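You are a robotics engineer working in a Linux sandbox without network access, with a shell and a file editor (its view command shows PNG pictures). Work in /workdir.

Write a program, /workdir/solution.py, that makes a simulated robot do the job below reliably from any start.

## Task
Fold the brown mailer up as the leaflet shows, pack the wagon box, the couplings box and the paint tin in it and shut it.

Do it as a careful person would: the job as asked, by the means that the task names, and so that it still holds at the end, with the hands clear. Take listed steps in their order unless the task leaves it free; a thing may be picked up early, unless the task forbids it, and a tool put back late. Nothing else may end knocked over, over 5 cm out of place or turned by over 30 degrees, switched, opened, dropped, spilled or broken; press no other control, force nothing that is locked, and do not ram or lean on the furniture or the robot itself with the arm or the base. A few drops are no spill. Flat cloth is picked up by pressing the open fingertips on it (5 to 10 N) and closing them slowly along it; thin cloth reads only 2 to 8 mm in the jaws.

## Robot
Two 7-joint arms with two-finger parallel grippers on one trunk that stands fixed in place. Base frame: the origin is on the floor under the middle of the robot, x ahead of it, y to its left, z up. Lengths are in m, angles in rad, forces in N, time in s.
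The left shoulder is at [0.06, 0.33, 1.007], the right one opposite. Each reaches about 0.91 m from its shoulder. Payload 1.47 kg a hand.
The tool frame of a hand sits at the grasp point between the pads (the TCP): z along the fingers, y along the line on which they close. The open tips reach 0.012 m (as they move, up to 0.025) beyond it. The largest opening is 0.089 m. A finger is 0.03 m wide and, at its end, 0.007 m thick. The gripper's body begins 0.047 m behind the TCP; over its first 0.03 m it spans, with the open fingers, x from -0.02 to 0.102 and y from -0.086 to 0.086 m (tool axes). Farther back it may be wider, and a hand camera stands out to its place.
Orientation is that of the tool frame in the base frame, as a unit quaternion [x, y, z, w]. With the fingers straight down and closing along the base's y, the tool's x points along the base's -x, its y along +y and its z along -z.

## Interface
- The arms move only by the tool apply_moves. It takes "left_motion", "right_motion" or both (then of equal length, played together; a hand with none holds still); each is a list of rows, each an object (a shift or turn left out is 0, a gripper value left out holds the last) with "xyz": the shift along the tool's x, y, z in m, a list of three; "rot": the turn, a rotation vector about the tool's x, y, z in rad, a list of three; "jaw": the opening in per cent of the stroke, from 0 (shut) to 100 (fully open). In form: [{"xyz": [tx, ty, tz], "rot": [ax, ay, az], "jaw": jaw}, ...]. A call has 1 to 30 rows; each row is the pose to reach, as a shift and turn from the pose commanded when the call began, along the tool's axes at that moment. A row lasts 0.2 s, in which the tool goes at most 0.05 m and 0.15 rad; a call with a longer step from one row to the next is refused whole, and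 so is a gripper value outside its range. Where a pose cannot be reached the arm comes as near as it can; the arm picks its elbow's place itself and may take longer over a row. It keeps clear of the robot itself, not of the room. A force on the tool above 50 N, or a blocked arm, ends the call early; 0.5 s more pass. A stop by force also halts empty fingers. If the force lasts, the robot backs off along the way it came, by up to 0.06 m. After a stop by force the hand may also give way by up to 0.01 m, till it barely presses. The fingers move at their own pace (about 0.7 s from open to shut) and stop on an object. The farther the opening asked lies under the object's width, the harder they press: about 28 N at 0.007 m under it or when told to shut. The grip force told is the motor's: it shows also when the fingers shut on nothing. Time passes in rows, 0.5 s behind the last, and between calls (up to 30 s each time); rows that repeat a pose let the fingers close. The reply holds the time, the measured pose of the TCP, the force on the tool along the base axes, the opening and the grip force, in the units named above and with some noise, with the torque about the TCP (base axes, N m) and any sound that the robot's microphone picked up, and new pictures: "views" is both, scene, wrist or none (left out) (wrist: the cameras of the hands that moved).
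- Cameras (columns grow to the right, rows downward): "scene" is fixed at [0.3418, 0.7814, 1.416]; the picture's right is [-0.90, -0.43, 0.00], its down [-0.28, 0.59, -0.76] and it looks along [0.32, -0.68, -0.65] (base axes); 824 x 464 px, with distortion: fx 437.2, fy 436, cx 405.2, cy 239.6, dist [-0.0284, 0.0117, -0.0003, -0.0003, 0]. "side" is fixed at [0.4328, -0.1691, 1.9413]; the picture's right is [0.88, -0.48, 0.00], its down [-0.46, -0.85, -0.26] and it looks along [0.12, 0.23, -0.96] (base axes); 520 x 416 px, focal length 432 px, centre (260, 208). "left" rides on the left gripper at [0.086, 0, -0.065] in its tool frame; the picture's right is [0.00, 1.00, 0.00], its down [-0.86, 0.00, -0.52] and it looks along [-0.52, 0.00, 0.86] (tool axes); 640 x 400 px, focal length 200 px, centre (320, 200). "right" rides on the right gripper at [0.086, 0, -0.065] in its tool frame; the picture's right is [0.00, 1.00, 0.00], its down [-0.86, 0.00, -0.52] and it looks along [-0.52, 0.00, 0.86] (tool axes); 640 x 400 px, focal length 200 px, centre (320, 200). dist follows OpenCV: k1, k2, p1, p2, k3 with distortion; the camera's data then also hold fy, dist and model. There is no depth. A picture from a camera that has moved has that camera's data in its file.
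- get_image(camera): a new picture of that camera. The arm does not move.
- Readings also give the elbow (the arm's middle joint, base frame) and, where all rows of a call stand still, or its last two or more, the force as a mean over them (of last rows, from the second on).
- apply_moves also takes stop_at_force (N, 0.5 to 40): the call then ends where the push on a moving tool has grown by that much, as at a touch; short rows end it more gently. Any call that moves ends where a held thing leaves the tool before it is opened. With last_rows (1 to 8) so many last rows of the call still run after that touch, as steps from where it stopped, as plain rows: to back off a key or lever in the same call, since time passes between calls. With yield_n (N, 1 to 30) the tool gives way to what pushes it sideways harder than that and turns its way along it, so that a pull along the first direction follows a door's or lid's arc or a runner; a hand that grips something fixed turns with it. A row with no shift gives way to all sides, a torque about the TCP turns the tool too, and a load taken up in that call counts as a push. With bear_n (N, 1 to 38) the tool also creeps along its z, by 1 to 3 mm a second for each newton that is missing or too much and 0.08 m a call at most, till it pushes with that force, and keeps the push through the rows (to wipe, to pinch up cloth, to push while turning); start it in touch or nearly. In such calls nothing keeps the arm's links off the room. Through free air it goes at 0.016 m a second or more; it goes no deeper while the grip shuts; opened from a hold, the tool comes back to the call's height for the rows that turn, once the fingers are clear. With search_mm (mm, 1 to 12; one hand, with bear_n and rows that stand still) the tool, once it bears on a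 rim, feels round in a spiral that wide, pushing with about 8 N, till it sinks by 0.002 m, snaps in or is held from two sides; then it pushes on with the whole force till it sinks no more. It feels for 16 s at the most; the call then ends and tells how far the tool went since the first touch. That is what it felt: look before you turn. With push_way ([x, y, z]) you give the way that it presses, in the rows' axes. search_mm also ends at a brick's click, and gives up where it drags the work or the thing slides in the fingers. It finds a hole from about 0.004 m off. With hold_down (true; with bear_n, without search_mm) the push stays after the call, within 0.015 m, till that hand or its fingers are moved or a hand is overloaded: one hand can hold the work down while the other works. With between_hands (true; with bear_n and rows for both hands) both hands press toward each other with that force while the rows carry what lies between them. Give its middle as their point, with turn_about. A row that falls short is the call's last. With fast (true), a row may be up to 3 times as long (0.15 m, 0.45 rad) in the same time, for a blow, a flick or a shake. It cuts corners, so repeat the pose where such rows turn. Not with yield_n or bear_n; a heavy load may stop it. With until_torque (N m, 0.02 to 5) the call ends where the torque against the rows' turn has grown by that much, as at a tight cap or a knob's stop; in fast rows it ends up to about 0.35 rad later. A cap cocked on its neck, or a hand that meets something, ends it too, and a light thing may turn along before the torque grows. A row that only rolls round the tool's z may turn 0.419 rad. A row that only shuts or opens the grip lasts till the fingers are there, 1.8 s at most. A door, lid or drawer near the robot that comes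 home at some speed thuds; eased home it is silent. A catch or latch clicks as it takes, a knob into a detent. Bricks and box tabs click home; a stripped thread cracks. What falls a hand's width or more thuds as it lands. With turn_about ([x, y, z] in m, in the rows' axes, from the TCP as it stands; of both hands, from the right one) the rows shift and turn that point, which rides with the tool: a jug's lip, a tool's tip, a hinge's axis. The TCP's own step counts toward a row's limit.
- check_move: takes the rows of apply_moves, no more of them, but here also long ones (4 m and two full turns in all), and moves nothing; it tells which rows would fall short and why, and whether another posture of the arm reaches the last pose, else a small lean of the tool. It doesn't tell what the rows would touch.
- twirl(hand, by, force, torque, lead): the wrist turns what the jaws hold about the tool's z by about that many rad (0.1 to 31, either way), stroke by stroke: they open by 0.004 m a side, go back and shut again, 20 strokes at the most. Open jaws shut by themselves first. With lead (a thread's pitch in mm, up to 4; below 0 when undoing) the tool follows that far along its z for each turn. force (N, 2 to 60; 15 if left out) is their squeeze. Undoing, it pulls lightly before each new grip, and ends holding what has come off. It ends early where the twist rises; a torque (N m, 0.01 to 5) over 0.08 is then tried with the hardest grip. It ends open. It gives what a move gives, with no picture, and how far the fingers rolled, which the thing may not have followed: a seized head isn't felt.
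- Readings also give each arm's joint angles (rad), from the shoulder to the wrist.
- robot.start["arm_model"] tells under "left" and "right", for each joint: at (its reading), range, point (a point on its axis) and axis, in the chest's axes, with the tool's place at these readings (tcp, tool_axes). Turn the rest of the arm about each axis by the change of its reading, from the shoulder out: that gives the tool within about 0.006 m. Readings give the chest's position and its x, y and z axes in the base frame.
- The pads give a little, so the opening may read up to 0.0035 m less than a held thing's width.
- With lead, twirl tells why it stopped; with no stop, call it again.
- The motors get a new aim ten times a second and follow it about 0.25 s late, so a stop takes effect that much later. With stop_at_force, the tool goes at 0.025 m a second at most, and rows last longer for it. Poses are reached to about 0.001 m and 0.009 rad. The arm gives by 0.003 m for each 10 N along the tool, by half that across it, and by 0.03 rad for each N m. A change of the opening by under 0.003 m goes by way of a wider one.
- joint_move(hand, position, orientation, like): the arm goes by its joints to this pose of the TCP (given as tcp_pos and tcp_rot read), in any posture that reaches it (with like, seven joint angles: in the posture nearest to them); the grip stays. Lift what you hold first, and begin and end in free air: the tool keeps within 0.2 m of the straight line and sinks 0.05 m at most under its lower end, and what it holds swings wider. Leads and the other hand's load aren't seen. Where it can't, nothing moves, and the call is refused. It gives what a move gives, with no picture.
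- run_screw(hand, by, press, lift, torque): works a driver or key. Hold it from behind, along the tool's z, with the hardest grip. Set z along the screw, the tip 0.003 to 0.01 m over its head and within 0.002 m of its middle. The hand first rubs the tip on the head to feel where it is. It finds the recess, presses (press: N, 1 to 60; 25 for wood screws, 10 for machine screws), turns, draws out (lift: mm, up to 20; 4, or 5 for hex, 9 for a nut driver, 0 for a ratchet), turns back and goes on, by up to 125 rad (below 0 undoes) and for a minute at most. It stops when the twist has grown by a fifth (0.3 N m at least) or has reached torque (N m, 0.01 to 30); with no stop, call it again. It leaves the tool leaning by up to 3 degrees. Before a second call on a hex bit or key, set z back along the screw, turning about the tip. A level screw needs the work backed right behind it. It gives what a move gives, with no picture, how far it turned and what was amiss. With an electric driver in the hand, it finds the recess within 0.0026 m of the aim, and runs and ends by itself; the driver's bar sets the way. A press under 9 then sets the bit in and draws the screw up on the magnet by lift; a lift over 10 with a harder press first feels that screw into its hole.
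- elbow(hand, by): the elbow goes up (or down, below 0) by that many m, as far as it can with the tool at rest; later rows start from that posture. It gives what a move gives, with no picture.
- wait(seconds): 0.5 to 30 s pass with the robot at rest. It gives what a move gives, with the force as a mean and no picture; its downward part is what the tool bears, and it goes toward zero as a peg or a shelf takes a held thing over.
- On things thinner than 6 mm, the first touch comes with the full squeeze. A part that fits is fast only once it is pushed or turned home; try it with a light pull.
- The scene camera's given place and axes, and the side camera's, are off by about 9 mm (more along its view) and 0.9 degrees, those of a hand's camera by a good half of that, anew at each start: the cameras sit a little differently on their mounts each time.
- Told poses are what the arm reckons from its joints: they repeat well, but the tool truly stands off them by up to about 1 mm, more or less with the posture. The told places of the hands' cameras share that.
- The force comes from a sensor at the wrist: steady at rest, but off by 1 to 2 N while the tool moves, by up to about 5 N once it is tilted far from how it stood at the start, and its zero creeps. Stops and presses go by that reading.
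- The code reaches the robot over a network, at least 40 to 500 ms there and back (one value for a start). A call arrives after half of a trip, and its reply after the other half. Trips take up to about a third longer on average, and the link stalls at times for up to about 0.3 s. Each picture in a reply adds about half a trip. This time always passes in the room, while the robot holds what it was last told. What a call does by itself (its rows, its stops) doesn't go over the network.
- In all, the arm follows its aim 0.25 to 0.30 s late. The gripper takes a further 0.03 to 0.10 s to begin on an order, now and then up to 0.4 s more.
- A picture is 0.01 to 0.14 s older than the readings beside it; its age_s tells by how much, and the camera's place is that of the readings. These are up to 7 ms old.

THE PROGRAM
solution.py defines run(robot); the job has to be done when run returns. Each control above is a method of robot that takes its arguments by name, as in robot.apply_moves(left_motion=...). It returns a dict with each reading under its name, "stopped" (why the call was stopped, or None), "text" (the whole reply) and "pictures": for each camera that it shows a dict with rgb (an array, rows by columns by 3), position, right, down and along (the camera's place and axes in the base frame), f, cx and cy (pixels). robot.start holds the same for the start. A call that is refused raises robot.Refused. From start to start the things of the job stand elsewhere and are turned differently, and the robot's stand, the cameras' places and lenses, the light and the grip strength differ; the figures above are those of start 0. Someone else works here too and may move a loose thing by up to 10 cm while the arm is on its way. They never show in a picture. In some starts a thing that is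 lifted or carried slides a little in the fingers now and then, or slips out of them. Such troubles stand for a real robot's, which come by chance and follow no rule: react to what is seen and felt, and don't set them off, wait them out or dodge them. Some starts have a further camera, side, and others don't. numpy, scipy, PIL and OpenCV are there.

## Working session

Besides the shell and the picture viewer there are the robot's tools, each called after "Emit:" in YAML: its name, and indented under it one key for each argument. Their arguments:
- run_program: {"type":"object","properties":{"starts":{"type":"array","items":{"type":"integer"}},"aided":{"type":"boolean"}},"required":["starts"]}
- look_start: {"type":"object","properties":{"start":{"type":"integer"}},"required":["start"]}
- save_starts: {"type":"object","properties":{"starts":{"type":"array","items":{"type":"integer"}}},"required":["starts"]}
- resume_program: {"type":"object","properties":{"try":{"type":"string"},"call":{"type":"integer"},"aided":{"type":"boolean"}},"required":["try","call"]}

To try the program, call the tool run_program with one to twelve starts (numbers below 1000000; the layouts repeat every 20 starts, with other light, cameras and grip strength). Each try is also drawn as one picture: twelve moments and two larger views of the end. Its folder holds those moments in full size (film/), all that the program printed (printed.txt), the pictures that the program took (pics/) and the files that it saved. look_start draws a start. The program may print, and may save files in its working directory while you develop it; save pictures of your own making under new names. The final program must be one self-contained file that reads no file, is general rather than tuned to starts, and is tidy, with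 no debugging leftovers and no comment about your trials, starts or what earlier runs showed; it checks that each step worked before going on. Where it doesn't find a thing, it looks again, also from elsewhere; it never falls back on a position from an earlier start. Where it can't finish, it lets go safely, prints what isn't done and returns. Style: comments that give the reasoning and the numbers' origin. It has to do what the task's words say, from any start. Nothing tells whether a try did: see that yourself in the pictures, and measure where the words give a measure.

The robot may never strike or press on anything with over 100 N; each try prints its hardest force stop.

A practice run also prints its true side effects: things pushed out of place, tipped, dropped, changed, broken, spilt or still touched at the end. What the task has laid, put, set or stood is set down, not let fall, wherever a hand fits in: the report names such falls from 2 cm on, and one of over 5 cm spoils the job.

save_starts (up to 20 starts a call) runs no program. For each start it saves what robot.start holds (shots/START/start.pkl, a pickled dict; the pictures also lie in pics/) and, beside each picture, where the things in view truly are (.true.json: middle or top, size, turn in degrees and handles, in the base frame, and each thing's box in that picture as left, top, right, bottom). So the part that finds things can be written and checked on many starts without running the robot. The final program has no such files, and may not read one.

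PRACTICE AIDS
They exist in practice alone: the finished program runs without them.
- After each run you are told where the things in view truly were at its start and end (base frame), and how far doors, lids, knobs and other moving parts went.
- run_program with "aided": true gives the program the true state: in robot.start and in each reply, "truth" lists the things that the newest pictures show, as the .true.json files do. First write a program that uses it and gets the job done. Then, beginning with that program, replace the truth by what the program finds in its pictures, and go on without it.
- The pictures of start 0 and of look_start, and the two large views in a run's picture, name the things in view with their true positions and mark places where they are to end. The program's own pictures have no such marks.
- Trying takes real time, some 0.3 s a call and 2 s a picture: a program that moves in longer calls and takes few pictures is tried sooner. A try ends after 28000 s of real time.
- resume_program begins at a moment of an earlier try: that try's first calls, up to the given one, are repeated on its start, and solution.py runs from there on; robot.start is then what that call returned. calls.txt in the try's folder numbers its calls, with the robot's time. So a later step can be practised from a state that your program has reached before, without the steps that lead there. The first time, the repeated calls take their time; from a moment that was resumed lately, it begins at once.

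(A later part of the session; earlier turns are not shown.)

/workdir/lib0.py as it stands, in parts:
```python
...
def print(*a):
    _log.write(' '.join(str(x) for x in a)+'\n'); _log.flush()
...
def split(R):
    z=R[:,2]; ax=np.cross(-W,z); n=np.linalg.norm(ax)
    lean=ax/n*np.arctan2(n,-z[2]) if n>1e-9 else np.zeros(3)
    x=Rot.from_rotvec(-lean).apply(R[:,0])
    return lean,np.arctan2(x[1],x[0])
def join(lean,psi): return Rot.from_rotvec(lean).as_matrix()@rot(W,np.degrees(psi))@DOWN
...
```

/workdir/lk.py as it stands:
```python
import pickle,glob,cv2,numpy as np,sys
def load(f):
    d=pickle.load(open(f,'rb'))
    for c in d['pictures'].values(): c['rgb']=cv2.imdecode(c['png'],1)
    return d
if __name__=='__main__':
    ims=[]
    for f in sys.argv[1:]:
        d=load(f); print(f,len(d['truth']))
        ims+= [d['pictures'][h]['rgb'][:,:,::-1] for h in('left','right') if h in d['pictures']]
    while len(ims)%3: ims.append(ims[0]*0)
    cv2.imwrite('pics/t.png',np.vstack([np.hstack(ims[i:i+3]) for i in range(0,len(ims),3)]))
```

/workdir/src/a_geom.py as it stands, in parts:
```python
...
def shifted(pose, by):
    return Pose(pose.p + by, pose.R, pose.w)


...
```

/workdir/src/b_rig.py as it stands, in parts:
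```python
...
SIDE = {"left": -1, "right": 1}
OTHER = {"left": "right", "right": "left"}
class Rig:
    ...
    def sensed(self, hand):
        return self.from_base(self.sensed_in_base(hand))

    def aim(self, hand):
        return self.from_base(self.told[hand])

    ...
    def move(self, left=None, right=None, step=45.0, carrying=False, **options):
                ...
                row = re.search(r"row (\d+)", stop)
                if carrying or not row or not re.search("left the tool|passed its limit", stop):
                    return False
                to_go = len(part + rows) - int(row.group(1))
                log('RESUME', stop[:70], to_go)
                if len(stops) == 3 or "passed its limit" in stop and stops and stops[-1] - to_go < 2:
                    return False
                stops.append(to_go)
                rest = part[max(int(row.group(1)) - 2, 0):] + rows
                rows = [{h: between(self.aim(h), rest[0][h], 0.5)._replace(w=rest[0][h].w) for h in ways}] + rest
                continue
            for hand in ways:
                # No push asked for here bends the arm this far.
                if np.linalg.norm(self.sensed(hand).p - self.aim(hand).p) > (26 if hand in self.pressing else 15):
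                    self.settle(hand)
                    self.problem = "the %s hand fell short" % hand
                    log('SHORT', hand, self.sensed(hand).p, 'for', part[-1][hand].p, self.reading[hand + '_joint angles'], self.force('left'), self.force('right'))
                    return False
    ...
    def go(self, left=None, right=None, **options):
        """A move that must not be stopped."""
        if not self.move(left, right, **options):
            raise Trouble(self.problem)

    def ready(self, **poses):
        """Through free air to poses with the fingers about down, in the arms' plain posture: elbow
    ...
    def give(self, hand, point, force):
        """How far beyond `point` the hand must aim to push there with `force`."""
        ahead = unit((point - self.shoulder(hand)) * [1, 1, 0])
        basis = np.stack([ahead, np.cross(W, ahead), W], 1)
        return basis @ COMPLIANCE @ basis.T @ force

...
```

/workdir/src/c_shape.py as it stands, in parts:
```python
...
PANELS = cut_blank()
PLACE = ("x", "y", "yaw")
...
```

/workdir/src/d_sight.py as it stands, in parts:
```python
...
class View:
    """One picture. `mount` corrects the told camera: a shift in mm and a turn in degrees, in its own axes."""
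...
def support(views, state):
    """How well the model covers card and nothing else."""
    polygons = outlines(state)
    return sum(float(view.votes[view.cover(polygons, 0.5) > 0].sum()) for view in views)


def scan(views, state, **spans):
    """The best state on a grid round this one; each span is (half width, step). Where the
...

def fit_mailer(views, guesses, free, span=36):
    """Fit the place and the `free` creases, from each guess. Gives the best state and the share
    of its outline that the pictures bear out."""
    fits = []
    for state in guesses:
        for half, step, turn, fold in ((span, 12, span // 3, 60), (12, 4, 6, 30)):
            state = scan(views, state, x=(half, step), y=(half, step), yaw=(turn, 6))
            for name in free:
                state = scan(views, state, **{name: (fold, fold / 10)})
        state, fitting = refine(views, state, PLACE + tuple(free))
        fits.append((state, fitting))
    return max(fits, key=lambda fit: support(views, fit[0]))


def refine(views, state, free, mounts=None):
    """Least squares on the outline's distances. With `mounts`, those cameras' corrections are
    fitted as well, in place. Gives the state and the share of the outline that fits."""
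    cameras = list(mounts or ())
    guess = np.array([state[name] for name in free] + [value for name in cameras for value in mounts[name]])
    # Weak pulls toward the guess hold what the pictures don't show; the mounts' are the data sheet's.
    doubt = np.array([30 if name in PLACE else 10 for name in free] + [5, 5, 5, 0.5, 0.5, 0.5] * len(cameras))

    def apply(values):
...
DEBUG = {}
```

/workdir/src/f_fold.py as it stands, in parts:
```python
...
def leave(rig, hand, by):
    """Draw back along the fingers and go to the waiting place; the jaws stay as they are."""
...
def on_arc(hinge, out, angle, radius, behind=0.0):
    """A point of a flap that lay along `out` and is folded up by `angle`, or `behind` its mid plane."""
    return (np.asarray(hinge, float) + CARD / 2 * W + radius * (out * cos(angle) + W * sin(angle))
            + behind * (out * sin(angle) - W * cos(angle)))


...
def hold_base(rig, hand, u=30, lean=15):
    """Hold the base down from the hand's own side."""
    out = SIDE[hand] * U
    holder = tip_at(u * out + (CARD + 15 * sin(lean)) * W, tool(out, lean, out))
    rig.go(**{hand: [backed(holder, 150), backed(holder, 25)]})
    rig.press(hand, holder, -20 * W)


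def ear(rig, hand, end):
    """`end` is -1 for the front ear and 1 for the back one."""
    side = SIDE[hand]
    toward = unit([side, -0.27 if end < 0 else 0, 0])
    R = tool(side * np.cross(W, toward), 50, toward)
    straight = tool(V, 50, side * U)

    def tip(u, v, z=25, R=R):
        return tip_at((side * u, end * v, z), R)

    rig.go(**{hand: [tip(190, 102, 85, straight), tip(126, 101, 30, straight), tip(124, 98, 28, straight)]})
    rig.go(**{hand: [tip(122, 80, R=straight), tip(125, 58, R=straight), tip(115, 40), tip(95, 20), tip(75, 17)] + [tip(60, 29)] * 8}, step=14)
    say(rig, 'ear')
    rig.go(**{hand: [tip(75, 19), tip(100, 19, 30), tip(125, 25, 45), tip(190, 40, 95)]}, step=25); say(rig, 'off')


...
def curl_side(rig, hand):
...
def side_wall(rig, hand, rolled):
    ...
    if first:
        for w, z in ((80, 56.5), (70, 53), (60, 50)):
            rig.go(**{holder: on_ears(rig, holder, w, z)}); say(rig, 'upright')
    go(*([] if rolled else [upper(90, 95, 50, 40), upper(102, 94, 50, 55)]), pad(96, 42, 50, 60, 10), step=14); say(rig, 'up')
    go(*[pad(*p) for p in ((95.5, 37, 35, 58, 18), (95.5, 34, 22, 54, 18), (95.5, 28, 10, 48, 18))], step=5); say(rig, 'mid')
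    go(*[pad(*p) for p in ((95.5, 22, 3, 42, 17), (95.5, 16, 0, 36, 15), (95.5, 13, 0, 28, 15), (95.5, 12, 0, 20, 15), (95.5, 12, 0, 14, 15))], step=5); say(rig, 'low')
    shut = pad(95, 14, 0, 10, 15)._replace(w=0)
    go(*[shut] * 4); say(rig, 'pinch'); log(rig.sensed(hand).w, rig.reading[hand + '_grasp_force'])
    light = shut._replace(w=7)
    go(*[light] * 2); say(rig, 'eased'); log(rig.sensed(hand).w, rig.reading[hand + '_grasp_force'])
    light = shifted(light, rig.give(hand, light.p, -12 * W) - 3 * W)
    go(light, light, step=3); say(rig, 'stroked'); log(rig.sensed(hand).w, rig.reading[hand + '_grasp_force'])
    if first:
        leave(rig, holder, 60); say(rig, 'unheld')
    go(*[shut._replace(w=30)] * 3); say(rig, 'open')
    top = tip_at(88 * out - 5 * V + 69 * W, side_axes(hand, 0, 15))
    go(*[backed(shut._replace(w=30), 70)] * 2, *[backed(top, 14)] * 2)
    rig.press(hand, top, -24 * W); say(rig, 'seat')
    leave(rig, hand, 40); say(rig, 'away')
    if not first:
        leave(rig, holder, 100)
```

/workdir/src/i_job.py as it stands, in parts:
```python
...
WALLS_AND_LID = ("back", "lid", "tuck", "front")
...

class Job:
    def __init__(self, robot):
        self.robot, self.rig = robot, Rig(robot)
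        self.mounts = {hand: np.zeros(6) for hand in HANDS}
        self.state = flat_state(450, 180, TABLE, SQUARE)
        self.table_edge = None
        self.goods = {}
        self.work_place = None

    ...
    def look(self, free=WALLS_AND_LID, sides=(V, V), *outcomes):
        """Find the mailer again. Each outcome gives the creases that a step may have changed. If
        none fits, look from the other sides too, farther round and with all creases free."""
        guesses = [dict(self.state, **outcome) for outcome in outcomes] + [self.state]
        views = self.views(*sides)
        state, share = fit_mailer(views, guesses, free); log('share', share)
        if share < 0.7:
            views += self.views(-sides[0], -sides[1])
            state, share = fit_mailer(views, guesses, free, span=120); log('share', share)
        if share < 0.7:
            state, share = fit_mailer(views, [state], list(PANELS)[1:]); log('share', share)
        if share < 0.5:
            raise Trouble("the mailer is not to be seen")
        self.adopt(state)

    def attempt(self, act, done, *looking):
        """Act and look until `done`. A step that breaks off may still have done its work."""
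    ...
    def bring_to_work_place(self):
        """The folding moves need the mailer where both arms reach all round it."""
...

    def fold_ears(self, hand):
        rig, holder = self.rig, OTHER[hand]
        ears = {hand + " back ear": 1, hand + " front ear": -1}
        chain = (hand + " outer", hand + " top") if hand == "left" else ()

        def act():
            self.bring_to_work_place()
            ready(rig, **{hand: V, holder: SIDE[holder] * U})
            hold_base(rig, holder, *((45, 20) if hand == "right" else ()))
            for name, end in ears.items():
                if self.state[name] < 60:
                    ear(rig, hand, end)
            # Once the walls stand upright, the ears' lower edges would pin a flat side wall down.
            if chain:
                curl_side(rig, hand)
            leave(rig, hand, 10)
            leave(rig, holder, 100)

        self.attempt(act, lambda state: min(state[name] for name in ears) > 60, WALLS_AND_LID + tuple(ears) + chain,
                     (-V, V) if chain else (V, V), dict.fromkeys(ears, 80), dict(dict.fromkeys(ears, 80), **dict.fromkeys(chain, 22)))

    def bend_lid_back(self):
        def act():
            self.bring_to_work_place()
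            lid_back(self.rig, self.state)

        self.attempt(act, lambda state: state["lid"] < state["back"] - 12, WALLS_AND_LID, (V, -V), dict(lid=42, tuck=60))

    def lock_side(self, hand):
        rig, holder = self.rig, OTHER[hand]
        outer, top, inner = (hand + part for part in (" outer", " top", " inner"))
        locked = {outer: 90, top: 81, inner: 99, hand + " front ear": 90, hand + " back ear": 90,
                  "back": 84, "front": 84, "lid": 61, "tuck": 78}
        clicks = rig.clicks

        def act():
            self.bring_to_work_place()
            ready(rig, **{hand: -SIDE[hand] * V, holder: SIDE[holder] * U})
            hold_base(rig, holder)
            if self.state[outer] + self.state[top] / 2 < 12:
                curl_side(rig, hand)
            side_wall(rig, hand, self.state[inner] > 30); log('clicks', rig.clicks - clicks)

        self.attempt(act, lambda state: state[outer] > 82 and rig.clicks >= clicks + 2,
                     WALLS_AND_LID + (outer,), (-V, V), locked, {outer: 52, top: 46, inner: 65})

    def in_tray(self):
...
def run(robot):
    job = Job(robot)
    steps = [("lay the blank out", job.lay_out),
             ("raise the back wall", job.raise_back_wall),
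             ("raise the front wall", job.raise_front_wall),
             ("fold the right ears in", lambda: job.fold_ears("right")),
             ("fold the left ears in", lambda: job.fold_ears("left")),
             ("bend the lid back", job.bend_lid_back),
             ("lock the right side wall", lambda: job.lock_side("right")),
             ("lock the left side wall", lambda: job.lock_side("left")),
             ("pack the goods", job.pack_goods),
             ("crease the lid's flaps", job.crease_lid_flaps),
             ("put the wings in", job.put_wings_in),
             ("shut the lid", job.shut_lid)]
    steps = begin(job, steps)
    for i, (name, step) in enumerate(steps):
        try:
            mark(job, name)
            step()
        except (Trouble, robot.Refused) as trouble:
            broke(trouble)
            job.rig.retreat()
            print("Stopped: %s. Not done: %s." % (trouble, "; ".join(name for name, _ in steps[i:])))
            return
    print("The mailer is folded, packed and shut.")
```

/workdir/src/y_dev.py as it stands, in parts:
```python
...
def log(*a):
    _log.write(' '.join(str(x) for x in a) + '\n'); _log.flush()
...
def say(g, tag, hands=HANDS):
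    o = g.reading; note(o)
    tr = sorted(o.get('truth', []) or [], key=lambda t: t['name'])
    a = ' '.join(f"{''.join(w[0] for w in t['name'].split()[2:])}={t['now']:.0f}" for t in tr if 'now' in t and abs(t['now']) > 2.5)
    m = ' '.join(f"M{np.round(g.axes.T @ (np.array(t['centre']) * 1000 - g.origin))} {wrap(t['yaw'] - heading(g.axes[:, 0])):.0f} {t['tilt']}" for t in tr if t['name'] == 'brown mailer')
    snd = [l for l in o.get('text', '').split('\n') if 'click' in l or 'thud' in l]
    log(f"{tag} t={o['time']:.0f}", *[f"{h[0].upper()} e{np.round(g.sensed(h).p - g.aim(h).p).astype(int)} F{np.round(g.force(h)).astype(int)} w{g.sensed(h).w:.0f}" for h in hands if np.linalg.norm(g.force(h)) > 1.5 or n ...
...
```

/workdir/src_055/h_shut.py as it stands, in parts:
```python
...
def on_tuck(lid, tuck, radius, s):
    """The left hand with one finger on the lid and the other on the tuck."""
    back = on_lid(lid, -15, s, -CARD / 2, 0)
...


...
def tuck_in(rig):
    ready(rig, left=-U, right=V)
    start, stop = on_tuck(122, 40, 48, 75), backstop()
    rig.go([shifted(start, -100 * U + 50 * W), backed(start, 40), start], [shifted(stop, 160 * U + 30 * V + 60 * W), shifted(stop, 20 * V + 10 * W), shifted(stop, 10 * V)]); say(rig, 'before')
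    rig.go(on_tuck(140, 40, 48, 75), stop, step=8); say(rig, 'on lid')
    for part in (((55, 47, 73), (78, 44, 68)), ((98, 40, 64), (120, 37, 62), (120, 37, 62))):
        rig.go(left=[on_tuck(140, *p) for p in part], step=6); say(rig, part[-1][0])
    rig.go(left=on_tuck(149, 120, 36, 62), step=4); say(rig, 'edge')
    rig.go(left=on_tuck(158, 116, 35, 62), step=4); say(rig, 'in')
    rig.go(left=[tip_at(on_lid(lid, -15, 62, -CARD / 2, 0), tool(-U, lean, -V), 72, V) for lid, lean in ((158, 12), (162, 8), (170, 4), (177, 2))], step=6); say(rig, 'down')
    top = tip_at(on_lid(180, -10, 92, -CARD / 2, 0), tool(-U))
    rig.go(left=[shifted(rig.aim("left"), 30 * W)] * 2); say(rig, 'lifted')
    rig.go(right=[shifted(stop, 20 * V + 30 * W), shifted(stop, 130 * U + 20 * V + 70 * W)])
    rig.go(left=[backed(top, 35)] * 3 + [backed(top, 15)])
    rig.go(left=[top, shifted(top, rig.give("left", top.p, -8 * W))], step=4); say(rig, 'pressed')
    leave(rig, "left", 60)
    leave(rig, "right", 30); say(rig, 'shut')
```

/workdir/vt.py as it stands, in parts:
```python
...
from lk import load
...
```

```bash
cd /workdir && ./lh 058 7 "crease" | sed -E 's/[lr](iw|wt)=[0-9]+ //g; s/ (l|r)(fe|be|o|t|i)=[0-9]+//g' | head -90
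```

```text
STEP crease the lid's flaps call=261 t=631
tuck t=650 | bw=83 l=-24 tf=15 M[1 0 2] -1 0
wing t=657 L e[0 -1 0] F[-2 -1 0] w0 R e[1 0 0] F[2 0 1] w3 | bw=83 fw=83 llw=110 l=-24 tf=16 M[2 -1 2] 0 0
off t=658 | bw=83 llw=56 l=-24 tf=15 M[1 0 2] -1 0
released t=665 | llw=56 M[0 0 1] -1 0
tuck t=675 | bw=83 llw=56 l=-23 tf=14 M[1 0 2] 0 0
wing t=682 L e[-1 0 -1] F[-2 0 -1] w3 | bw=83 fw=83 llw=56 l=-24 rlw=114 tf=14 M[0 -1 2] -1 0
off t=684 | bw=83 llw=56 l=-23 rlw=58 tf=14 M[2 -1 2] 0 0
at wall t=689 | bw=83 fw=83 llw=56 l=-22 rlw=58 tf=14 M[1 0 2] 0 0
wall t=691 L e[0 0 -1] F[-2 -1 0] w3 R e[0 1 0] F[2 0 0] w10 | bw=83 fw=83 llw=56 l=-22 rlw=58 tf=14 M[0 0 2] -1 0
9.6
behind t=696 R e[-2 1 3] F[0 0 4] w10 | bw=83 fw=83 llw=56 l=-22 rlw=58 tf=14 M[0 -1 2] -1 0
HEARD ['heard: click, click']
pushed t=699 L e[0 2 1] F[-2 2 1] w0 R e[-3 0 3] F[1 -2 4] w10 | bw=84 fw=83 llw=55 l=22 rlw=58 tf=36 M[-1 -3 2] 0 1 | heard: click, click
tuck bent t=702 L e[1 1 3] F[1 -1 3] w0 R e[-2 0 3] F[0 -1 4] w10 | bw=84 fw=83 llw=55 l=24 rlw=58 tf=101 M[-1 -3 2] 0 0
eased t=704 R e[-2 0 3] F[0 -1 4] w10 | bw=84 fw=83 llw=55 rlw=58 tf=51 M[-1 -2 2] 0 0
creased t=713 | llw=55 rlw=58 tf=51 M[-1 -1 1] -1 0
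share 0.8074656188605108
LOOK v14 t=720 (431,131,740.1,-90) err[0.3 2.3 0.1] front=84 back=82 lid=87 tuck=135 lw=59 rw=61
STEP put the wings in call=295 t=720
wide t=732 | llw=55 rlw=58 tf=51 M[2 -1 1] 0 0
wings t=734 L e[0 -1 -1] F[-3 -1 -2] w42 R e[0 0 -1] F[2 1 1] w42 | llw=99 rlw=106 tf=51 M[4 -5 2] 2 0
108 t=737 L e[0 0 0] F[-1 0 1] w40 R e[0 0 0] F[2 0 2] w40 | llw=100 l=20 rlw=107 tf=51 M[4 -9 1] 2 0
142 t=741 L e[0 -1 0] F[-2 -2 0] w41 R e[0 -1 -1] F[2 1 2] w44 | llw=94 l=48 rlw=102 M[5 -17 1] 2 0
pressed t=744 L e[0 -1 0] F[0 -1 1] w74 R e[0 0 0] F[-1 1 2] w73 | llw=88 rlw=88 M[4 -32 1] 2 0
eased t=747 | llw=88 l=52 rlw=88 M[2 -36 1] 1 0
left t=750 | llw=88 rlw=88 M[2 -36 1] 1 0
share 0.8902743142144638
LOOK v16 t=756 (395,130,740.1,-89) err[-0.5 1.3 0.2] front=84 back=84 lid=136 tuck=178 lw=89 rw=88
STEP shut the lid call=308 t=756
before t=768 | bw=85 llw=88 l=52 rlw=88 tf=51 M[1 0 1] 0 0
on lid t=770 R e[0 -1 -2] F[0 0 1] w0 | bw=85 fw=84 llw=88 l=54 rlw=88 tf=51 M[0 -7 1] 1 0
78 t=772 L e[1 0 1] F[-1 -2 1] w69 R e[0 -1 -2] F[-1 2 1] w0 | bw=85 fw=84 llw=88 l=56 rlw=88 tf=73 M[0 -5 1] 0 0
120 t=774 L e[1 -1 1] F[0 -5 2] w46 R e[1 0 -2] F[0 4 0] w0 | bw=85 fw=84 llw=88 l=56 rlw=88 tf=113 M[0 -4 2] 0 0
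edge t=776 L e[1 -1 1] F[-1 -3 2] w46 R e[1 0 -2] F[-1 3 0] w0 | bw=85 fw=84 llw=88 l=63 rlw=88 tf=114 M[0 -5 1] 0 0
in t=778 L e[1 0 2] F[0 -1 4] w48 R e[0 -1 -2] F[0 1 1] w0 | bw=85 fw=84 llw=88 l=70 rlw=88 tf=113 M[1 -6 1] 0 0
down t=780 L e[1 1 4] F[-2 0 6] w73 R e[0 -1 -2] F[-1 1 0] w0 | bw=85 fw=84 llw=89 l=86 tf=47 M[1 -8 1] 0 0
lifted t=782 L e[1 0 1] F[0 -1 0] w72 R e[0 -1 -2] F[0 0 1] w0 | bw=86 fw=84 llw=88 l=67 rlw=88 tf=58 M[1 -10 1] 1 0
RESUME stopped in row 4 (left hand): the held thing left the tool; the comman 0
pressed t=790 L e[2 2 5] F[0 -2 9] w0 | fw=84 llw=89 l=94 tf=-3 M[3 10 1] 0 0
shut t=795 | llw=88 rlw=88 M[2 8 1] 0 0
share 0.8988505747126436
LOOK v18 t=803 (402,130,740.1,-89) err[-0.5 1.2 0.3] front=84 back=85 lid=151 tuck=169 lw=89 rw=88
before t=816 | bw=86 llw=88 l=66 rlw=88 tf=19 M[2 1 1] 0 0
on lid t=818 | bw=86 fw=84 llw=88 l=66 rlw=88 tf=20 M[1 -4 1] 1 0
78 t=820 L e[-1 -1 0] F[0 -2 0] w68 R e[0 0 -2] F[0 2 1] w0 | bw=86 fw=84 llw=88 l=68 rlw=88 tf=42 M[1 -3 1] 1 0
120 t=822 | bw=86 fw=84 llw=88 l=77 rlw=88 tf=33 M[1 -5 1] 2 0
edge t=824 | bw=86 fw=84 llw=89 l=85 tf=33 M[1 -6 1] 2 0
in t=826 L e[0 -1 0] F[0 -2 4] w48 | bw=86 fw=84 llw=89 l=92 tf=15 M[1 -6 1] 2 0
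down t=828 L e[0 -1 2] F[0 -2 5] w73 | bw=86 fw=84 llw=89 l=93 rlw=89 tf=11 M[1 -30 1] 3 0
lifted t=830 | bw=86 fw=84 llw=89 l=78 rlw=89 tf=21 M[0 -30 1] 2 0
pressed t=836 L e[1 1 5] F[0 -3 11] w0 | bw=86 fw=84 llw=89 l=94 M[1 -25 1] 2 0
shut t=841 L e[0 0 0] F[0 -1 0] w0 | llw=88 rlw=88 M[1 -26 1] 2 0
share 0.896551724137931
LOOK v20 t=849 (376,129,740.1,-86) err[-0.6 1.2 0.2] front=84 back=85 lid=153 tuck=172 lw=89 rw=88
before t=862 | bw=86 llw=88 l=68 rlw=88 tf=18 M[1 0 1] -1 0
on lid t=864 | bw=86 fw=84 llw=88 l=68 rlw=88 tf=19 M[1 -6 1] 1 0
78 t=866 L e[-1 0 -1] F[0 -2 1] w69 R e[0 -1 -1] F[0 1 1] w0 | bw=86 fw=84 llw=88 l=70 rlw=88 tf=34 M[1 -5 1] 1 0
120 t=868 | bw=86 fw=84 llw=88 l=77 rlw=88 tf=32 M[1 -6 1] 1 0
edge t=870 | bw=86 fw=84 llw=89 l=86 tf=32 M[1 -7 1] 1 0
in t=872 L e[-1 -1 -1] F[1 -2 3] w48 | bw=86 fw=84 llw=89 l=92 tf=13 M[1 -7 1] 2 0
down t=874 L e[-1 0 1] F[1 -2 6] w73 | bw=86 fw=84 llw=89 l=93 rlw=89 tf=9 M[0 -27 1] 2 0
lifted t=876 | bw=86 fw=84 llw=89 l=79 rlw=89 tf=20 M[0 -27 1] 2 0
pressed t=882 L e[1 2 4] F[2 -2 11] w0 | bw=86 fw=84 llw=89 l=94 tf=-3 M[0 -27 1] 2 0
shut t=888 | llw=88 rlw=88 M[-2 -29 1] 3 0
share 0.9192708333333334
LOOK v22 t=897 (347,130,740.1,-83) err[0 0.8 -0.2] front=84 back=84 lid=153 tuck=166 lw=89 rw=88
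before t=910 | bw=86 llw=88 l=69 rlw=88 tf=17 M[1 0 1] 0 0
on lid t=912 | bw=86 fw=84 llw=88 l=69 rlw=88 tf=17 M[1 -4 1] 0 0
78 t=913 L e[0 0 0] F[1 -2 0] w68 | bw=86 fw=84 llw=88 l=70 rlw=88 tf=30 M[1 -4 1] 0 0
120 t=915 | bw=86 fw=84 llw=88 l=77 rlw=88 tf=31 M[1 -5 1] 1 0
edge t=917 | bw=86 fw=84 llw=89 l=85 tf=31 M[2 -5 1] 1 0
in t=919 L e[0 0 1] F[1 -1 2] w47 | bw=86 fw=84 llw=89 l=92 tf=13 M[2 -5 1] 1 0
down t=921 L e[0 0 2] F[-1 -3 6] w74 | bw=86 fw=84 llw=89 l=91 tf=21 M[0 -22 1] 1 0
lifted t=923 | bw=86 fw=84 llw=89 l=78 tf=21 M[0 -21 1] 1 0
pressed t=929 L e[1 1 5] F[0 -3 10] w0 | bw=86 fw=84 llw=89 l=94 rlw=89 M[0 -21 1] 1 0
shut t=934 | llw=88 rlw=88 M[0 -22 1] 1 0
share 0.8846153846153846
LOOK v24 t=943 (324,128,740.1,-81) err[-0.9 0.9 0.1] front=84 back=84 lid=153 tuck=168 lw=89 rw=88
TROUBLE four attempts failed ['shut_lid:1333', 'attempt:1156']
19:15:02
```

View /workdir/runs/058_start7/film.png

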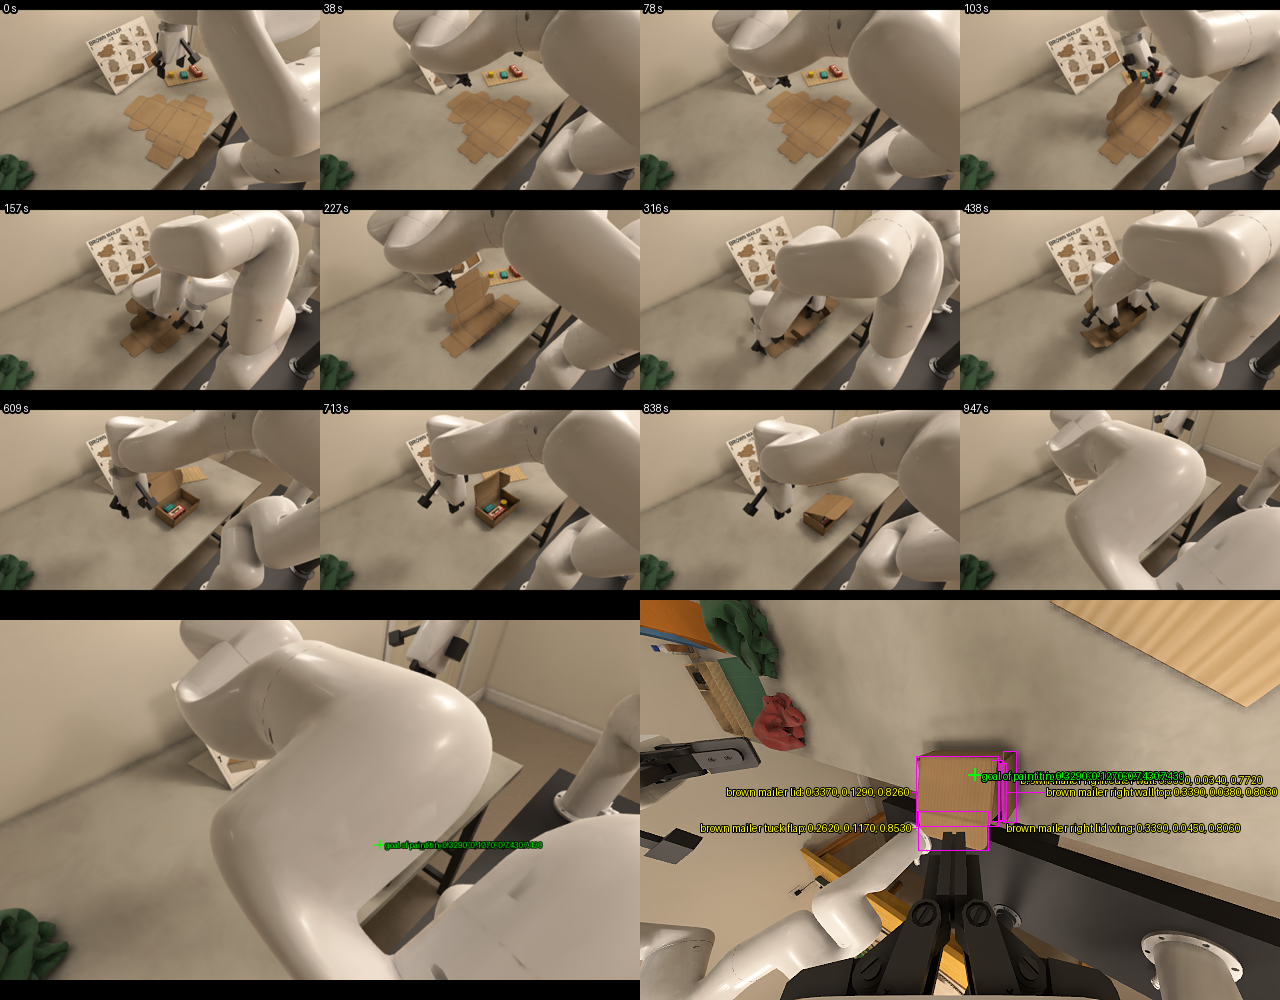

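```bash
cd /workdir
python3 - <<'E'
p='src/d_sight.py'; s=open(p).read()
a=s.index('def fit_mailer'); b=s.index('def refine')
s=s[:a]+'''def fit_mailer(views, guesses, free, span=36, fold=30):
    """Fit the place, within `span` mm, and the `free` creases, within `fold` degrees, from each guess.
    Gives the best state and the share of its outline that the pictures bear out. Card seen against
    card leaves some states alike, so a later guess has to be clearly better than an earlier one."""
    fits = []
    for state in guesses:
        for half, step, turn, creases in ((span, 12, span // 3, (fold, 6)), (12, 4, 6, (12, 3))):
            state = scan(views, state, x=(half, step), y=(half, step), yaw=(turn, 6))
            for name in free:
                state = scan(views, state, **{name: creases})
        state, share = refine(views, state, PLACE + tuple(free))
        fits.append((support(views, state) - 12 * len(fits), state, share))
    DEBUG['fits'] = [round(fit[0]) for fit in fits]
    return max(fits, key=lambda fit: fit[0])[1:]


'''+s[b:]
open(p,'w').write(s)
p='src/i_job.py'; s=open(p).read()
s=s.replace("fit_mailer(views, [state], list(PANELS)[1:])","fit_mailer(views, [state], list(PANELS)[1:], fold=60)").replace("log('share', share)","log('share', round(share, 2), DEBUG['fits'])")
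open(p,'w').write(s)
E
cat > g6.py <<'E'
exec(open('vt.py').read())
import re
W4=WALLS_AND_LID
def cfg(step):
    hand='left' if 'left' in step else 'right'
    if 'back wall' in step: return W4[:3],[dict(back=68, lid=79, tuck=80)]
    if 'front wall' in step: return W4,[dict(front=70)]
    if 'ears' in step:
        ears=(hand+' back ear',hand+' front ear'); ch=('left outer','left top') if hand=='left' else ()
        return W4+ears+ch,[dict(dict.fromkeys(ears,80),**dict.fromkeys(ch,20))]
    if 'bend' in step: return W4,[dict(lid=42,tuck=60)]
    if 'lock' in step:
        o,t,i=(hand+p for p in (' outer',' top',' inner'))
        return W4+(o,),[{o:90,t:81,i:99,hand+' front ear':90,hand+' back ear':90,'back':84,'front':84,'lid':61,'tuck':78},{o:52,t:46,i:65}]
def short(n): return ''.join(w[0] for w in n.split()) if ' ' in n else n
for run in sys.argv[1:]:
    for l in open(f'runs/{run}/log.txt'):
        if l.startswith('STEP'): step=l
        if l.startswith('LOOK') and cfg(step) and re.search('ears|lock',step):
            n=int(l.split()[1][1:]); D=[load(glob.glob(f'runs/{run}/view_{k:03d}*')[0]) for k in (n-2,n-1)]
            views=[View(h,p,D[0]['state']['z'],d['mounts'][h]) for d in D for h,p in d['pictures'].items()]
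            free,out=cfg(step); st=D[0]['state']; t0=time.time()
            s,share=fit_mailer(views,[dict(st,**o) for o in out]+[st],free)
            T={**D[0]['truth'],**D[1]['truth']}
            print(run[9:],n,step[5:25],f'{share:.2f}',DEBUG['fits'],*[f"{short(k)}={s[k]:.0f}" for k in free[4:]],'| true',*[f"{short(k)}={t['now']:.0f}" for k,t in T.items() if 'now' in t and any(k.startswith(f) for f in free[4:])],f'{time.time()-t0:.1f}s')
E
python3 g6.py 057_start18 057_start13 057_start0 057_start2
```

```text
18 31 fold the right ears  0.92 [10896, 10865] rbe=83 rfe=81 | true rbe=79 rfe=80 0.5s
18 33 fold the left ears i 0.94 [13233, 13124] lbe=84 lfe=80 lo=17 lt=25 | true lbe=80 lfe=83 low=18 0.5s
18 37 lock the right side  0.89 [11225, 11214, 9989] ro=89 | true row=90 0.7s
18 39 lock the left side w 0.91 [9203, 9192, 8904] lo=88 | true 0.7s
18 41 lock the left side w 0.91 [9227, 9217, 9200] lo=88 | true 0.7s
18 43 lock the left side w 0.93 [9175, 9163, 9152] lo=89 | true 0.7s
18 45 lock the left side w 0.93 [9290, 9274, 9264] lo=88 | true 0.7s
13 24 fold the right ears  0.98 [10671, 10561] rbe=81 rfe=84 | true rbe=79 rfe=80 0.5s
13 26 fold the right ears  0.97 [12231, 12217] rbe=81 rfe=84 | true rbe=82 rfe=80 0.5s
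13 28 fold the left ears i 0.96 [14716, 15019] lbe=-2 lfe=-0 lo=-2 lt=3 | true lbe=-1 lfe=0 0.5s
13 30 fold the left ears i 0.94 [14886, 14965] lbe=-4 lfe=57 lo=21 lt=15 | true lbe=-4 lfe=77 low=19 0.5s
13 32 fold the left ears i 0.86 [13365, 13478] lbe=-3 lfe=81 lo=27 lt=33 | true lbe=-2 lfe=77 0.5s
13 34 fold the left ears i 0.89 [12259, 12713] lbe=-3 lfe=75 lo=7 lt=60 | true lfe=77 lbe=-2 low=5 0.5s
13 36 fold the left ears i 0.90 [14421, 14531] lbe=6 lfe=79 lo=7 lt=59 | true lbe=8 lfe=77 0.5s
0 27 fold the right ears  0.92 [11790, 11760] rbe=89 rfe=83 | true rbe=79 rfe=80 0.4s
0 29 fold the left ears i 0.95 [15028, 14929] lbe=80 lfe=40 lo=-8 lt=17 | true lbe=79 lfe=42 0.5s
0 31 fold the left ears i 0.93 [14382, 14367] lbe=96 lfe=78 lo=21 lt=22 | true lbe=79 lfe=79 low=22 0.5s
0 35 lock the right side  0.86 [11381, 11368, 9959] ro=90 | true row=90 0.7s
0 37 lock the right side  0.81 [14494, 14545, 14531] ro=50 | true row=51 0.7s
0 39 lock the right side  0.86 [14551, 14612, 14595] ro=39 | true 0.7s
2 23 fold the right ears  0.89 [9858, 9722] rbe=80 rfe=86 | true rbe=74 rfe=84 0.5s
2 25 fold the left ears i 0.90 [13039, 12934] lbe=87 lfe=84 lo=16 lt=25 | true lbe=80 lfe=82 low=16 0.5s
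2 29 lock the right side  0.84 [10772, 10762, 9625] ro=89 | true row=90 0.7s
2 31 lock the right side  0.81 [10828, 10817, 10803] ro=89 | true row=90 0.7s
2 33 lock the left side w 0.88 [9330, 9352, 8926] lo=49 | true 0.7s
2 35 lock the left side w 0.84 [9432, 9447, 9440] lo=49 | true 0.7s
2 37 lock the left side w 0.84 [9387, 9406, 9402] lo=50 | true 0.7s
2 39 lock the left side w 0.84 [9886, 9903, 9901] lo=50 | true 0.7s
```

```bash
cd /workdir && W=210 ./lh 057 13 "fold the right" | grep -v share | head -40; ./lh 057 0 "fold the left" "bend" | grep -v share | head -20
```

```text
STEP fold the right ears in call=83 t=172
ear t=193 L e[0 4 9] F[2 -1 21] w0 | bw=65 fw=68 rbe=146 M[1 1 1] 0 0
off t=197 L e[0 4 9] F[2 -1 21] w0 | bw=65 fw=68 rbe=79 M[1 1 1] 0 0
ear t=203 L e[0 5 9] F[2 -1 20] w0 | bw=65 fw=64 rbe=79 rfe=149 M[1 1 1] 0 0
off t=206 L e[0 5 9] F[2 -1 20] w0 | bw=65 fw=64 l=10 rfe=80 M[1 1 1] 0 0
LOOK v24 t=216 (438,254,739.6,-90) err[0.1 0.4 0.3] front=64 back=64 lid=74 tuck=75 rfe=83 rbe=56
ear t=234 L e[-2 5 9] F[-1 0 20] w0 R e[1 1 -1] F[1 -1 -2] w0 | bw=60 fw=64 rbe=144 rfe=80 M[0 1 1] 1 0
off t=237 L e[-2 5 9] F[-1 0 20] w0 | bw=61 fw=64 rbe=82 M[0 1 1] 1 0
LOOK v26 t=247 (438,254,739.6,-89) err[-0.2 0.3 0.1] front=64 back=60 lid=70 tuck=71 rfe=84 rbe=81
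STEP fold the left ears in call=114 t=247
SHORT left [-157.1 98.9 50.2] for [-142.7 94 43.7] [-0.367, 0.607, -0.143, 1.866, 0.862, 1.306, -0.998] [-14.1 8.3 9] [4.3 -2.8 17.2]
TROUBLE the left hand fell short ['act:1232', 'ear:782', 'go:193']
SHORT right [58.1 -3.3 244.5] for [55.8 -2.8 260] [0.653, 0.459, 0.318, 1.471, 0.024, 1.025, 2.471] [-0.4 0.7 -0.7] [0 -0.2 0]
LOOK v28 t=272 (435,245,739.6,-88) err[-0.3 0.2 0.2] front=64 back=54 lid=64 tuck=65 lt=3 rfe=84 rbe=81
ear t=295 L e[-1 1 1] F[-3 1 0] w0 R e[-2 2 14] F[5 -2 19] w0 | bw=53 fw=64 rbe=82 rfe=80 M[6 -2 1] 0 0
off t=298 R e[-2 2 14] F[5 -2 19] w0 | bw=54 fw=64 l=8 rbe=82 rfe=80 M[6 -2 1] 0 0
ear t=305 R e[-2 2 14] F[4 -2 18] w0 | bw=54 fw=64 lfe=143 rbe=82 rfe=80 M[6 -2 1] 0 0
off t=307 R e[-2 2 14] F[4 -1 18] w0 | bw=54 fw=64 lfe=77 l=8 rbe=82 rfe=80 M[6 -2 1] 0 0
pushed t=313 L e[-2 1 3] F[-4 0 6] w89 R e[-2 2 13] F[4 -1 18] w0 | bw=54 fw=64 lfe=77 rbe=82 rfe=80 M[6 -2 1] 0 0
curl t=318 L e[0 0 1] F[-2 0 0] w89 R e[-2 2 13] F[3 -2 18] w0 | bw=54 fw=64 lfe=77 liw=14 low=45 lwt=44 rbe=82 rfe=80 M[6 -2 1] 0 0
off t=321 R e[-3 2 13] F[4 -1 18] w0 | bw=54 fw=64 lfe=77 low=20 lwt=19 l=8 rbe=82 rfe=80 M[6 -2 1] 0 0
LOOK v30 t=335 (433,239,739.6,-88) err[-0.4 0.2 -0.1] front=64 back=53 lid=63 tuck=63 lfe=83 lbe=-4 lo=18 lt=21 rfe=84 rbe=81
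RESUME stopped in row 5 (right hand): the force on the tool passed its limit 15
ear t=359 L e[2 1 4] F[3 2 9] w0 R e[-3 1 14] F[5 -5 19] w0 | bw=59 fw=64 lfe=77 liw=88 lwt=27 rbe=82 rfe=80 M[17 -12 1] 7 0
off t=361 R e[-4 1 14] F[2 -4 18] w0 | bw=59 fw=64 lfe=77 liw=45 l=8 rbe=82 rfe=80 M[15 -13 1] 9 0
pushed t=366 L e[-1 2 6] F[-2 2 10] w89 R e[-4 1 14] F[2 -3 18] w0 | bw=59 fw=64 lfe=77 liw=68 lwt=15 l=8 rbe=82 rfe=80 M[15 -13 1] 9 0
curl t=372 R e[-4 2 14] F[1 -3 17] w0 | bw=59 fw=64 lfe=77 liw=46 l=8 rbe=82 rfe=80 M[15 -13 1] 9 0
off t=374 R e[-4 2 14] F[2 -3 18] w0 | bw=59 fw=64 lfe=77 liw=46 lwt=22 l=8 rbe=82 rfe=80 M[15 -13 1] 9 0
LOOK v32 t=390 (419,224,739.6,-79) err[-0.4 0 0.1] front=64 back=59 lid=68 tuck=69 lfe=79 lbe=-3 lo=22 lt=40 rfe=84 rbe=81
drag grip t=399 | bw=59 lfe=77 l=8 rbe=82 M[1 0 2] 0 0
2.7
dragged t=402 | bw=59 lfe=77 l=8 rbe=82 M[0 1 1] 0 0
LOOK v34 t=410 (441,254,739.6,-90) err[0.1 0.1 0.1] front=64 back=59 lid=67 tuck=69 lfe=79 lbe=-3 lo=22 lt=40 rfe=84 rbe=81
ear t=429 L e[-1 -2 -2] F[0 -1 1] w0 R e[-4 2 13] F[3 -3 17] w0 | bw=42 fw=64 lfe=77 liw=67 low=16 lwt=36 rbe=82 rfe=80 M[23 -17 1] 11 0
off t=431 R e[-5 1 13] F[2 -3 17] w0 | bw=50 fw=64 lfe=77 liw=46 low=12 l=9 rbe=82 rfe=80 M[23 -18 1] 12 0
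pushed t=436 L e[-8 0 3] F[-10 -2 10] w89 R e[-4 1 13] F[3 -3 17] w0 | bw=55 fw=64 lfe=77 liw=48 lwt=23 l=9 rbe=82 rfe=80 M[24 -19 1] 14 0
curl t=442 R e[-4 2 13] F[2 -2 16] w0 | bw=55 fw=64 lbe=8 lfe=77 liw=44 low=6 l=8 rbe=82 rfe=80 M[25 -17 1] 13 0
off t=444 R e[-4 2 13] F[3 -2 18] w0 | bw=55 fw=64 lbe=8 lfe=77 liw=44 lwt=23 l=8 rbe=82 rfe=80 M[25 -17 1] 13 0
LOOK v36 t=458 (423,228,739.6,-77) err[-0.3 0.2 0.2] front=64 back=54 lid=63 tuck=64 lfe=80 lbe=6 lo=7 lt=59 rfe=84 rbe=81
TROUBLE four attempts failed ['<lambda>:1332', 'fold_ears:1239', 'attempt:1146']
STEP fold the left ears in call=113 t=226
ear t=244 R e[-4 4 14] F[1 0 18] w0 | bw=65 fw=61 lbe=147 rbe=79 rfe=80 M[0 0 1] 1 0
off t=246 R e[-4 4 14] F[0 0 17] w0 | bw=64 fw=61 lbe=80 l=10 rbe=79 rfe=80 M[0 0 1] 1 0
RESUME stopped in row 4 (left hand): the force on the tool passed its limit a 16
ear t=254 L e[-11 1 0] F[-17 -3 -2] w0 R e[3 7 14] F[12 -1 24] w0 | bw=62 fw=87 lbe=79 lfe=79 l=9 rbe=79 rfe=80 M[28 11 1] -2 0
off t=257 R e[2 7 14] F[9 1 22] w0 | bw=62 fw=66 lbe=79 lfe=42 l=9 rbe=79 rfe=80 M[27 11 1] -3 0
pushed t=262 L e[-3 1 3] F[-4 -1 6] w89 R e[2 7 14] F[8 1 21] w0 | bw=62 fw=66 lbe=79 lfe=42 l=9 rbe=79 rfe=80 M[26 11 1] -3 0
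curl t=268 R e[1 7 14] F[8 1 21] w0 | bw=62 fw=66 lbe=79 lfe=42 l=9 rbe=79 rfe=80 M[26 11 1] -3 0
off t=270 R e[1 7 14] F[8 1 21] w0 | bw=62 fw=66 lbe=79 lfe=42 l=9 rbe=79 rfe=80 M[26 11 1] -3 0
LOOK v29 t=284 (460,196,739.8,-91) err[0.4 -0.1 0] front=67 back=62 lid=71 tuck=72 lfe=34 lbe=76 lo=-4 lt=9 rfe=83 rbe=89
ear t=306 R e[-5 4 14] F[-1 1 16] w0 | bw=62 fw=60 lbe=79 lfe=147 rbe=79 rfe=80 M[0 1 1] 0 0
off t=310 R e[-5 4 14] F[-1 1 16] w0 | bw=62 fw=60 lbe=79 lfe=79 l=9 rbe=79 rfe=80 M[0 1 1] 0 0
pushed t=315 L e[-6 2 3] F[-10 -2 6] w89 R e[-4 3 13] F[1 1 17] w0 | bw=62 fw=60 lbe=79 lfe=79 rbe=79 rfe=80 M[1 1 1] 0 0
curl t=320 R e[-3 3 14] F[3 -1 18] w0 | bw=62 fw=60 lbe=79 lfe=79 liw=15 low=53 lwt=34 rbe=79 rfe=80 M[2 0 1] 1 0
off t=322 R e[-3 3 14] F[4 -1 19] w0 | bw=62 fw=60 lfe=79 liw=5 low=22 lwt=15 l=9 rbe=79 rfe=80 M[2 0 1] 1 0
LOOK v31 t=334 (460,194,739.8,-91) err[-0.3 0.3 0.1] front=61 back=62 lid=71 tuck=72 lfe=78 lbe=96 lo=21 lt=21 rfe=83 rbe=89
STEP bend the lid back call=156 t=334
```

```bash
cd /workdir && python3 - <<'E'
p='src/f_fold.py'; s=open(p).read()
s=s.replace('''def ear(rig, hand, end):
    """`end` is -1 for the front ear and 1 for the back one."""''','''def ear(rig, hand, end, wall):
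    """`end` is -1 for the front ear and 1 for the back one; its wall stands at the angle `wall`."""''')
s=s.replace('''    rig.go(**{hand: [tip(190, 102, 85, straight), tip(126, 101, 30, straight), tip(124, 98, 28, straight)]})''','''    behind = on_arc(56.5 * V, V, wall, 58)[1] + 21  # half a finger and 6 mm behind the ear's top
    rig.go(**{hand: [tip(190, behind, 85, straight), tip(150, behind, 50, straight)] + [tip(124, behind, 28, straight)] * 2})''')
s=s.replace('''    light = shut._replace(w=7)
    go(*[light] * 2); say(rig, 'eased'); log(rig.sensed(hand).w, rig.reading[hand + '_grasp_force'])
    light = shifted(light, rig.give(hand, light.p, -12 * W) - 3 * W)
    go(light, light, step=3); say(rig, 'stroked'); log(rig.sensed(hand).w, rig.reading[hand + '_grasp_force'])
''','''    low = shifted(shut, rig.give(hand, shut.p, -14 * W) - 3 * W)
    go(low, low, step=3); say(rig, 'stroked')
''')
s=s.replace("'open')\n    top","'open')\n    top")
open(p,'w').write(s)

p='src/h_shut.py'; s=open(p).read()
s=s.replace('''    rig.go(left=on_tuck(158, 116, 35, 62), step=4); say(rig, 'in')
''','''    rig.go(left=[on_tuck(158, 114, 33, 62), on_tuck(166, 104, 25, 62)], step=4); say(rig, 'in')
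''').replace("((158, 12), (162, 8), (170, 4), (177, 2))], step=6)","((167, 2), (177, 2))], step=4)")
open(p,'w').write(s)

p='src/i_job.py'; s=open(p).read()
a=s.index('    def fold_ears'); b=s.index('    def bend_lid_back')
s=s[:a]+'''    def fold_ears(self, hand):
        rig, holder = self.rig, OTHER[hand]
        ears = (hand + " back ear", hand + " front ear")

        def act():
            self.bring_to_work_place()
            ready(rig, **{hand: V, holder: SIDE[holder] * U})
            hold_base(rig, holder, *((45, 20) if hand == "right" else ()))
            for name, end in zip(ears, (1, -1)):
                if self.state[name] < 60:
                    ear(rig, hand, end, self.state[PANELS[name].parent])
            leave(rig, hand, 10)
            leave(rig, holder, 100)

        self.attempt(act, lambda state: min(state[name] for name in ears) > 60, WALLS_AND_LID + ears,
                     (-V, V) if hand == "left" else (V, V), dict.fromkeys(ears, 80), {ears[0]: 80}, {ears[1]: 80})

    def curl_left_side(self):
        """Once the front and back walls stand upright, the ears' lower edges would pin a flat side wall down."""
        rig, chain = self.rig, ("left outer", "left top")

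        def act():
            self.bring_to_work_place()
            ready(rig, left=V, right=U)
            hold_base(rig, "right")
            curl_side(rig, "left")
            leave(rig, "left", 10)
            leave(rig, "right", 100)

        self.attempt(act, lambda state: is_curled(state, "left"), WALLS_AND_LID + chain, (-V, V), dict.fromkeys(chain, 20))

'''+s[b:]
s=s.replace("if self.state[outer] + self.state[top] / 2 < 12:","if not is_curled(self.state, hand):")
s=s.replace('''class Job:''','''def is_curled(state, hand):
    """Whether the side wall's far end is high enough for a finger to get under it."""
    return state[hand + " outer"] + state[hand + " top"] / 2 > 12


class Job:''')
s=s.replace('''             ("bend the lid back"''','''             ("curl the left side wall", job.curl_left_side),
             ("bend the lid back"''')
open(p,'w').write(s)

p='src/b_rig.py'; s=open(p).read()
s=s.replace('''                rest = part[max(int(row.group(1)) - 2, 0):] + rows
''','''                # The robot may have backed off along its way: go on from the nearest row.
                rest = part[np.argmin([sum(np.linalg.norm(played[h].p - self.aim(h).p) for h in ways)
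                                       for played in part[:int(row.group(1))]]):] + rows
''')
open(p,'w').write(s)
E
./mk && python3 smoke.py | tail -3; sed -n '/def move/,/def go/p' src/b_rig.py | tail -32
```

```text
built 1446 lines 19:18:43
Stopped: four attempts failed. Not done: lock the right side wall; lock the left side wall; pack the goods; crease the lid's flaps; put the wings in; shut the lid.
492.9999999999999
                self.told[hand] = self.to_base(part[-1][hand])
            stop = self.reading["stopped"]
            if stop:
                for hand in ways:
                    self.settle(hand)
                self.problem = stop
                # Card that slides out from between the fingers is reported like a dropped load, and
                # a finger that skids on card can jolt the force sensor. Neither is an obstacle,
                # unless the robot stops at the same place again.
                row = re.search(r"row (\d+)", stop)
                if carrying or not row or not re.search("left the tool|passed its limit", stop):
                    return False
                to_go = len(part + rows) - int(row.group(1))
                log('RESUME', stop[:70], to_go)
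                if len(stops) == 3 or "passed its limit" in stop and stops and stops[-1] - to_go < 2:
                    return False
                stops.append(to_go)
                # The robot may have backed off along its way: go on from the nearest row.
                rest = part[np.argmin([sum(np.linalg.norm(played[h].p - self.aim(h).p) for h in ways)
                                       for played in part[:int(row.group(1))]]):] + rows
                rows = [{h: between(self.aim(h), rest[0][h], 0.5)._replace(w=rest[0][h].w) for h in ways}] + rest
                continue
            for hand in ways:
                # No push asked for here bends the arm this far.
                if np.linalg.norm(self.sensed(hand).p - self.aim(hand).p) > (26 if hand in self.pressing else 15):
                    self.settle(hand)
                    self.problem = "the %s hand fell short" % hand
                    log('SHORT', hand, self.sensed(hand).p, 'for', part[-1][hand].p, self.reading[hand + '_joint angles'], self.force('left'), self.force('right'))
                    return False
        return True

    def go(self, left=None, right=None, **options):
```

```bash
cd /workdir && python3 - <<'E'
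p='src/f_fold.py'; s=open(p).read()
s=s.replace('''    low = shifted(shut, rig.give(hand, shut.p, -14 * W) - 3 * W)
    go(low, low, step=3); say(rig, 'stroked')
''','''    light = shut._replace(w=7.5)
    go(light, light); log('eased', rig.sensed(hand).w, rig.reading[hand + '_grasp_force'])
    go(*[shifted(light, rig.give(hand, light.p, -14 * W) - 3 * W)] * 2, step=3); say(rig, 'stroked')
''')
open(p,'w').write(s)
p='src/i_job.py'; s=open(p).read()
s=s.replace('''        clicks = rig.clicks

        def act():
''','''        clicks, tries = rig.clicks, []

        def act():
''').replace('''log('clicks', rig.clicks - clicks)

        self.attempt(act, lambda state: state[outer] > 82 and rig.clicks >= clicks + 2,''','''log('clicks', rig.clicks - clicks)
            tries.append(rig.clicks - clicks)

        # Both tabs click home. Should the microphone miss that, a wall pressed home three times that stays up will do.
        self.attempt(act, lambda state: state[outer] > 82 and (rig.clicks >= clicks + 2 or len(tries) > 2),''')
open(p,'w').write(s)
E
./mk && python3 smoke.py | tail -3
```

```text
built 1449 lines 19:19:10
The mailer is folded, packed and shut.
801.0000000000006
```

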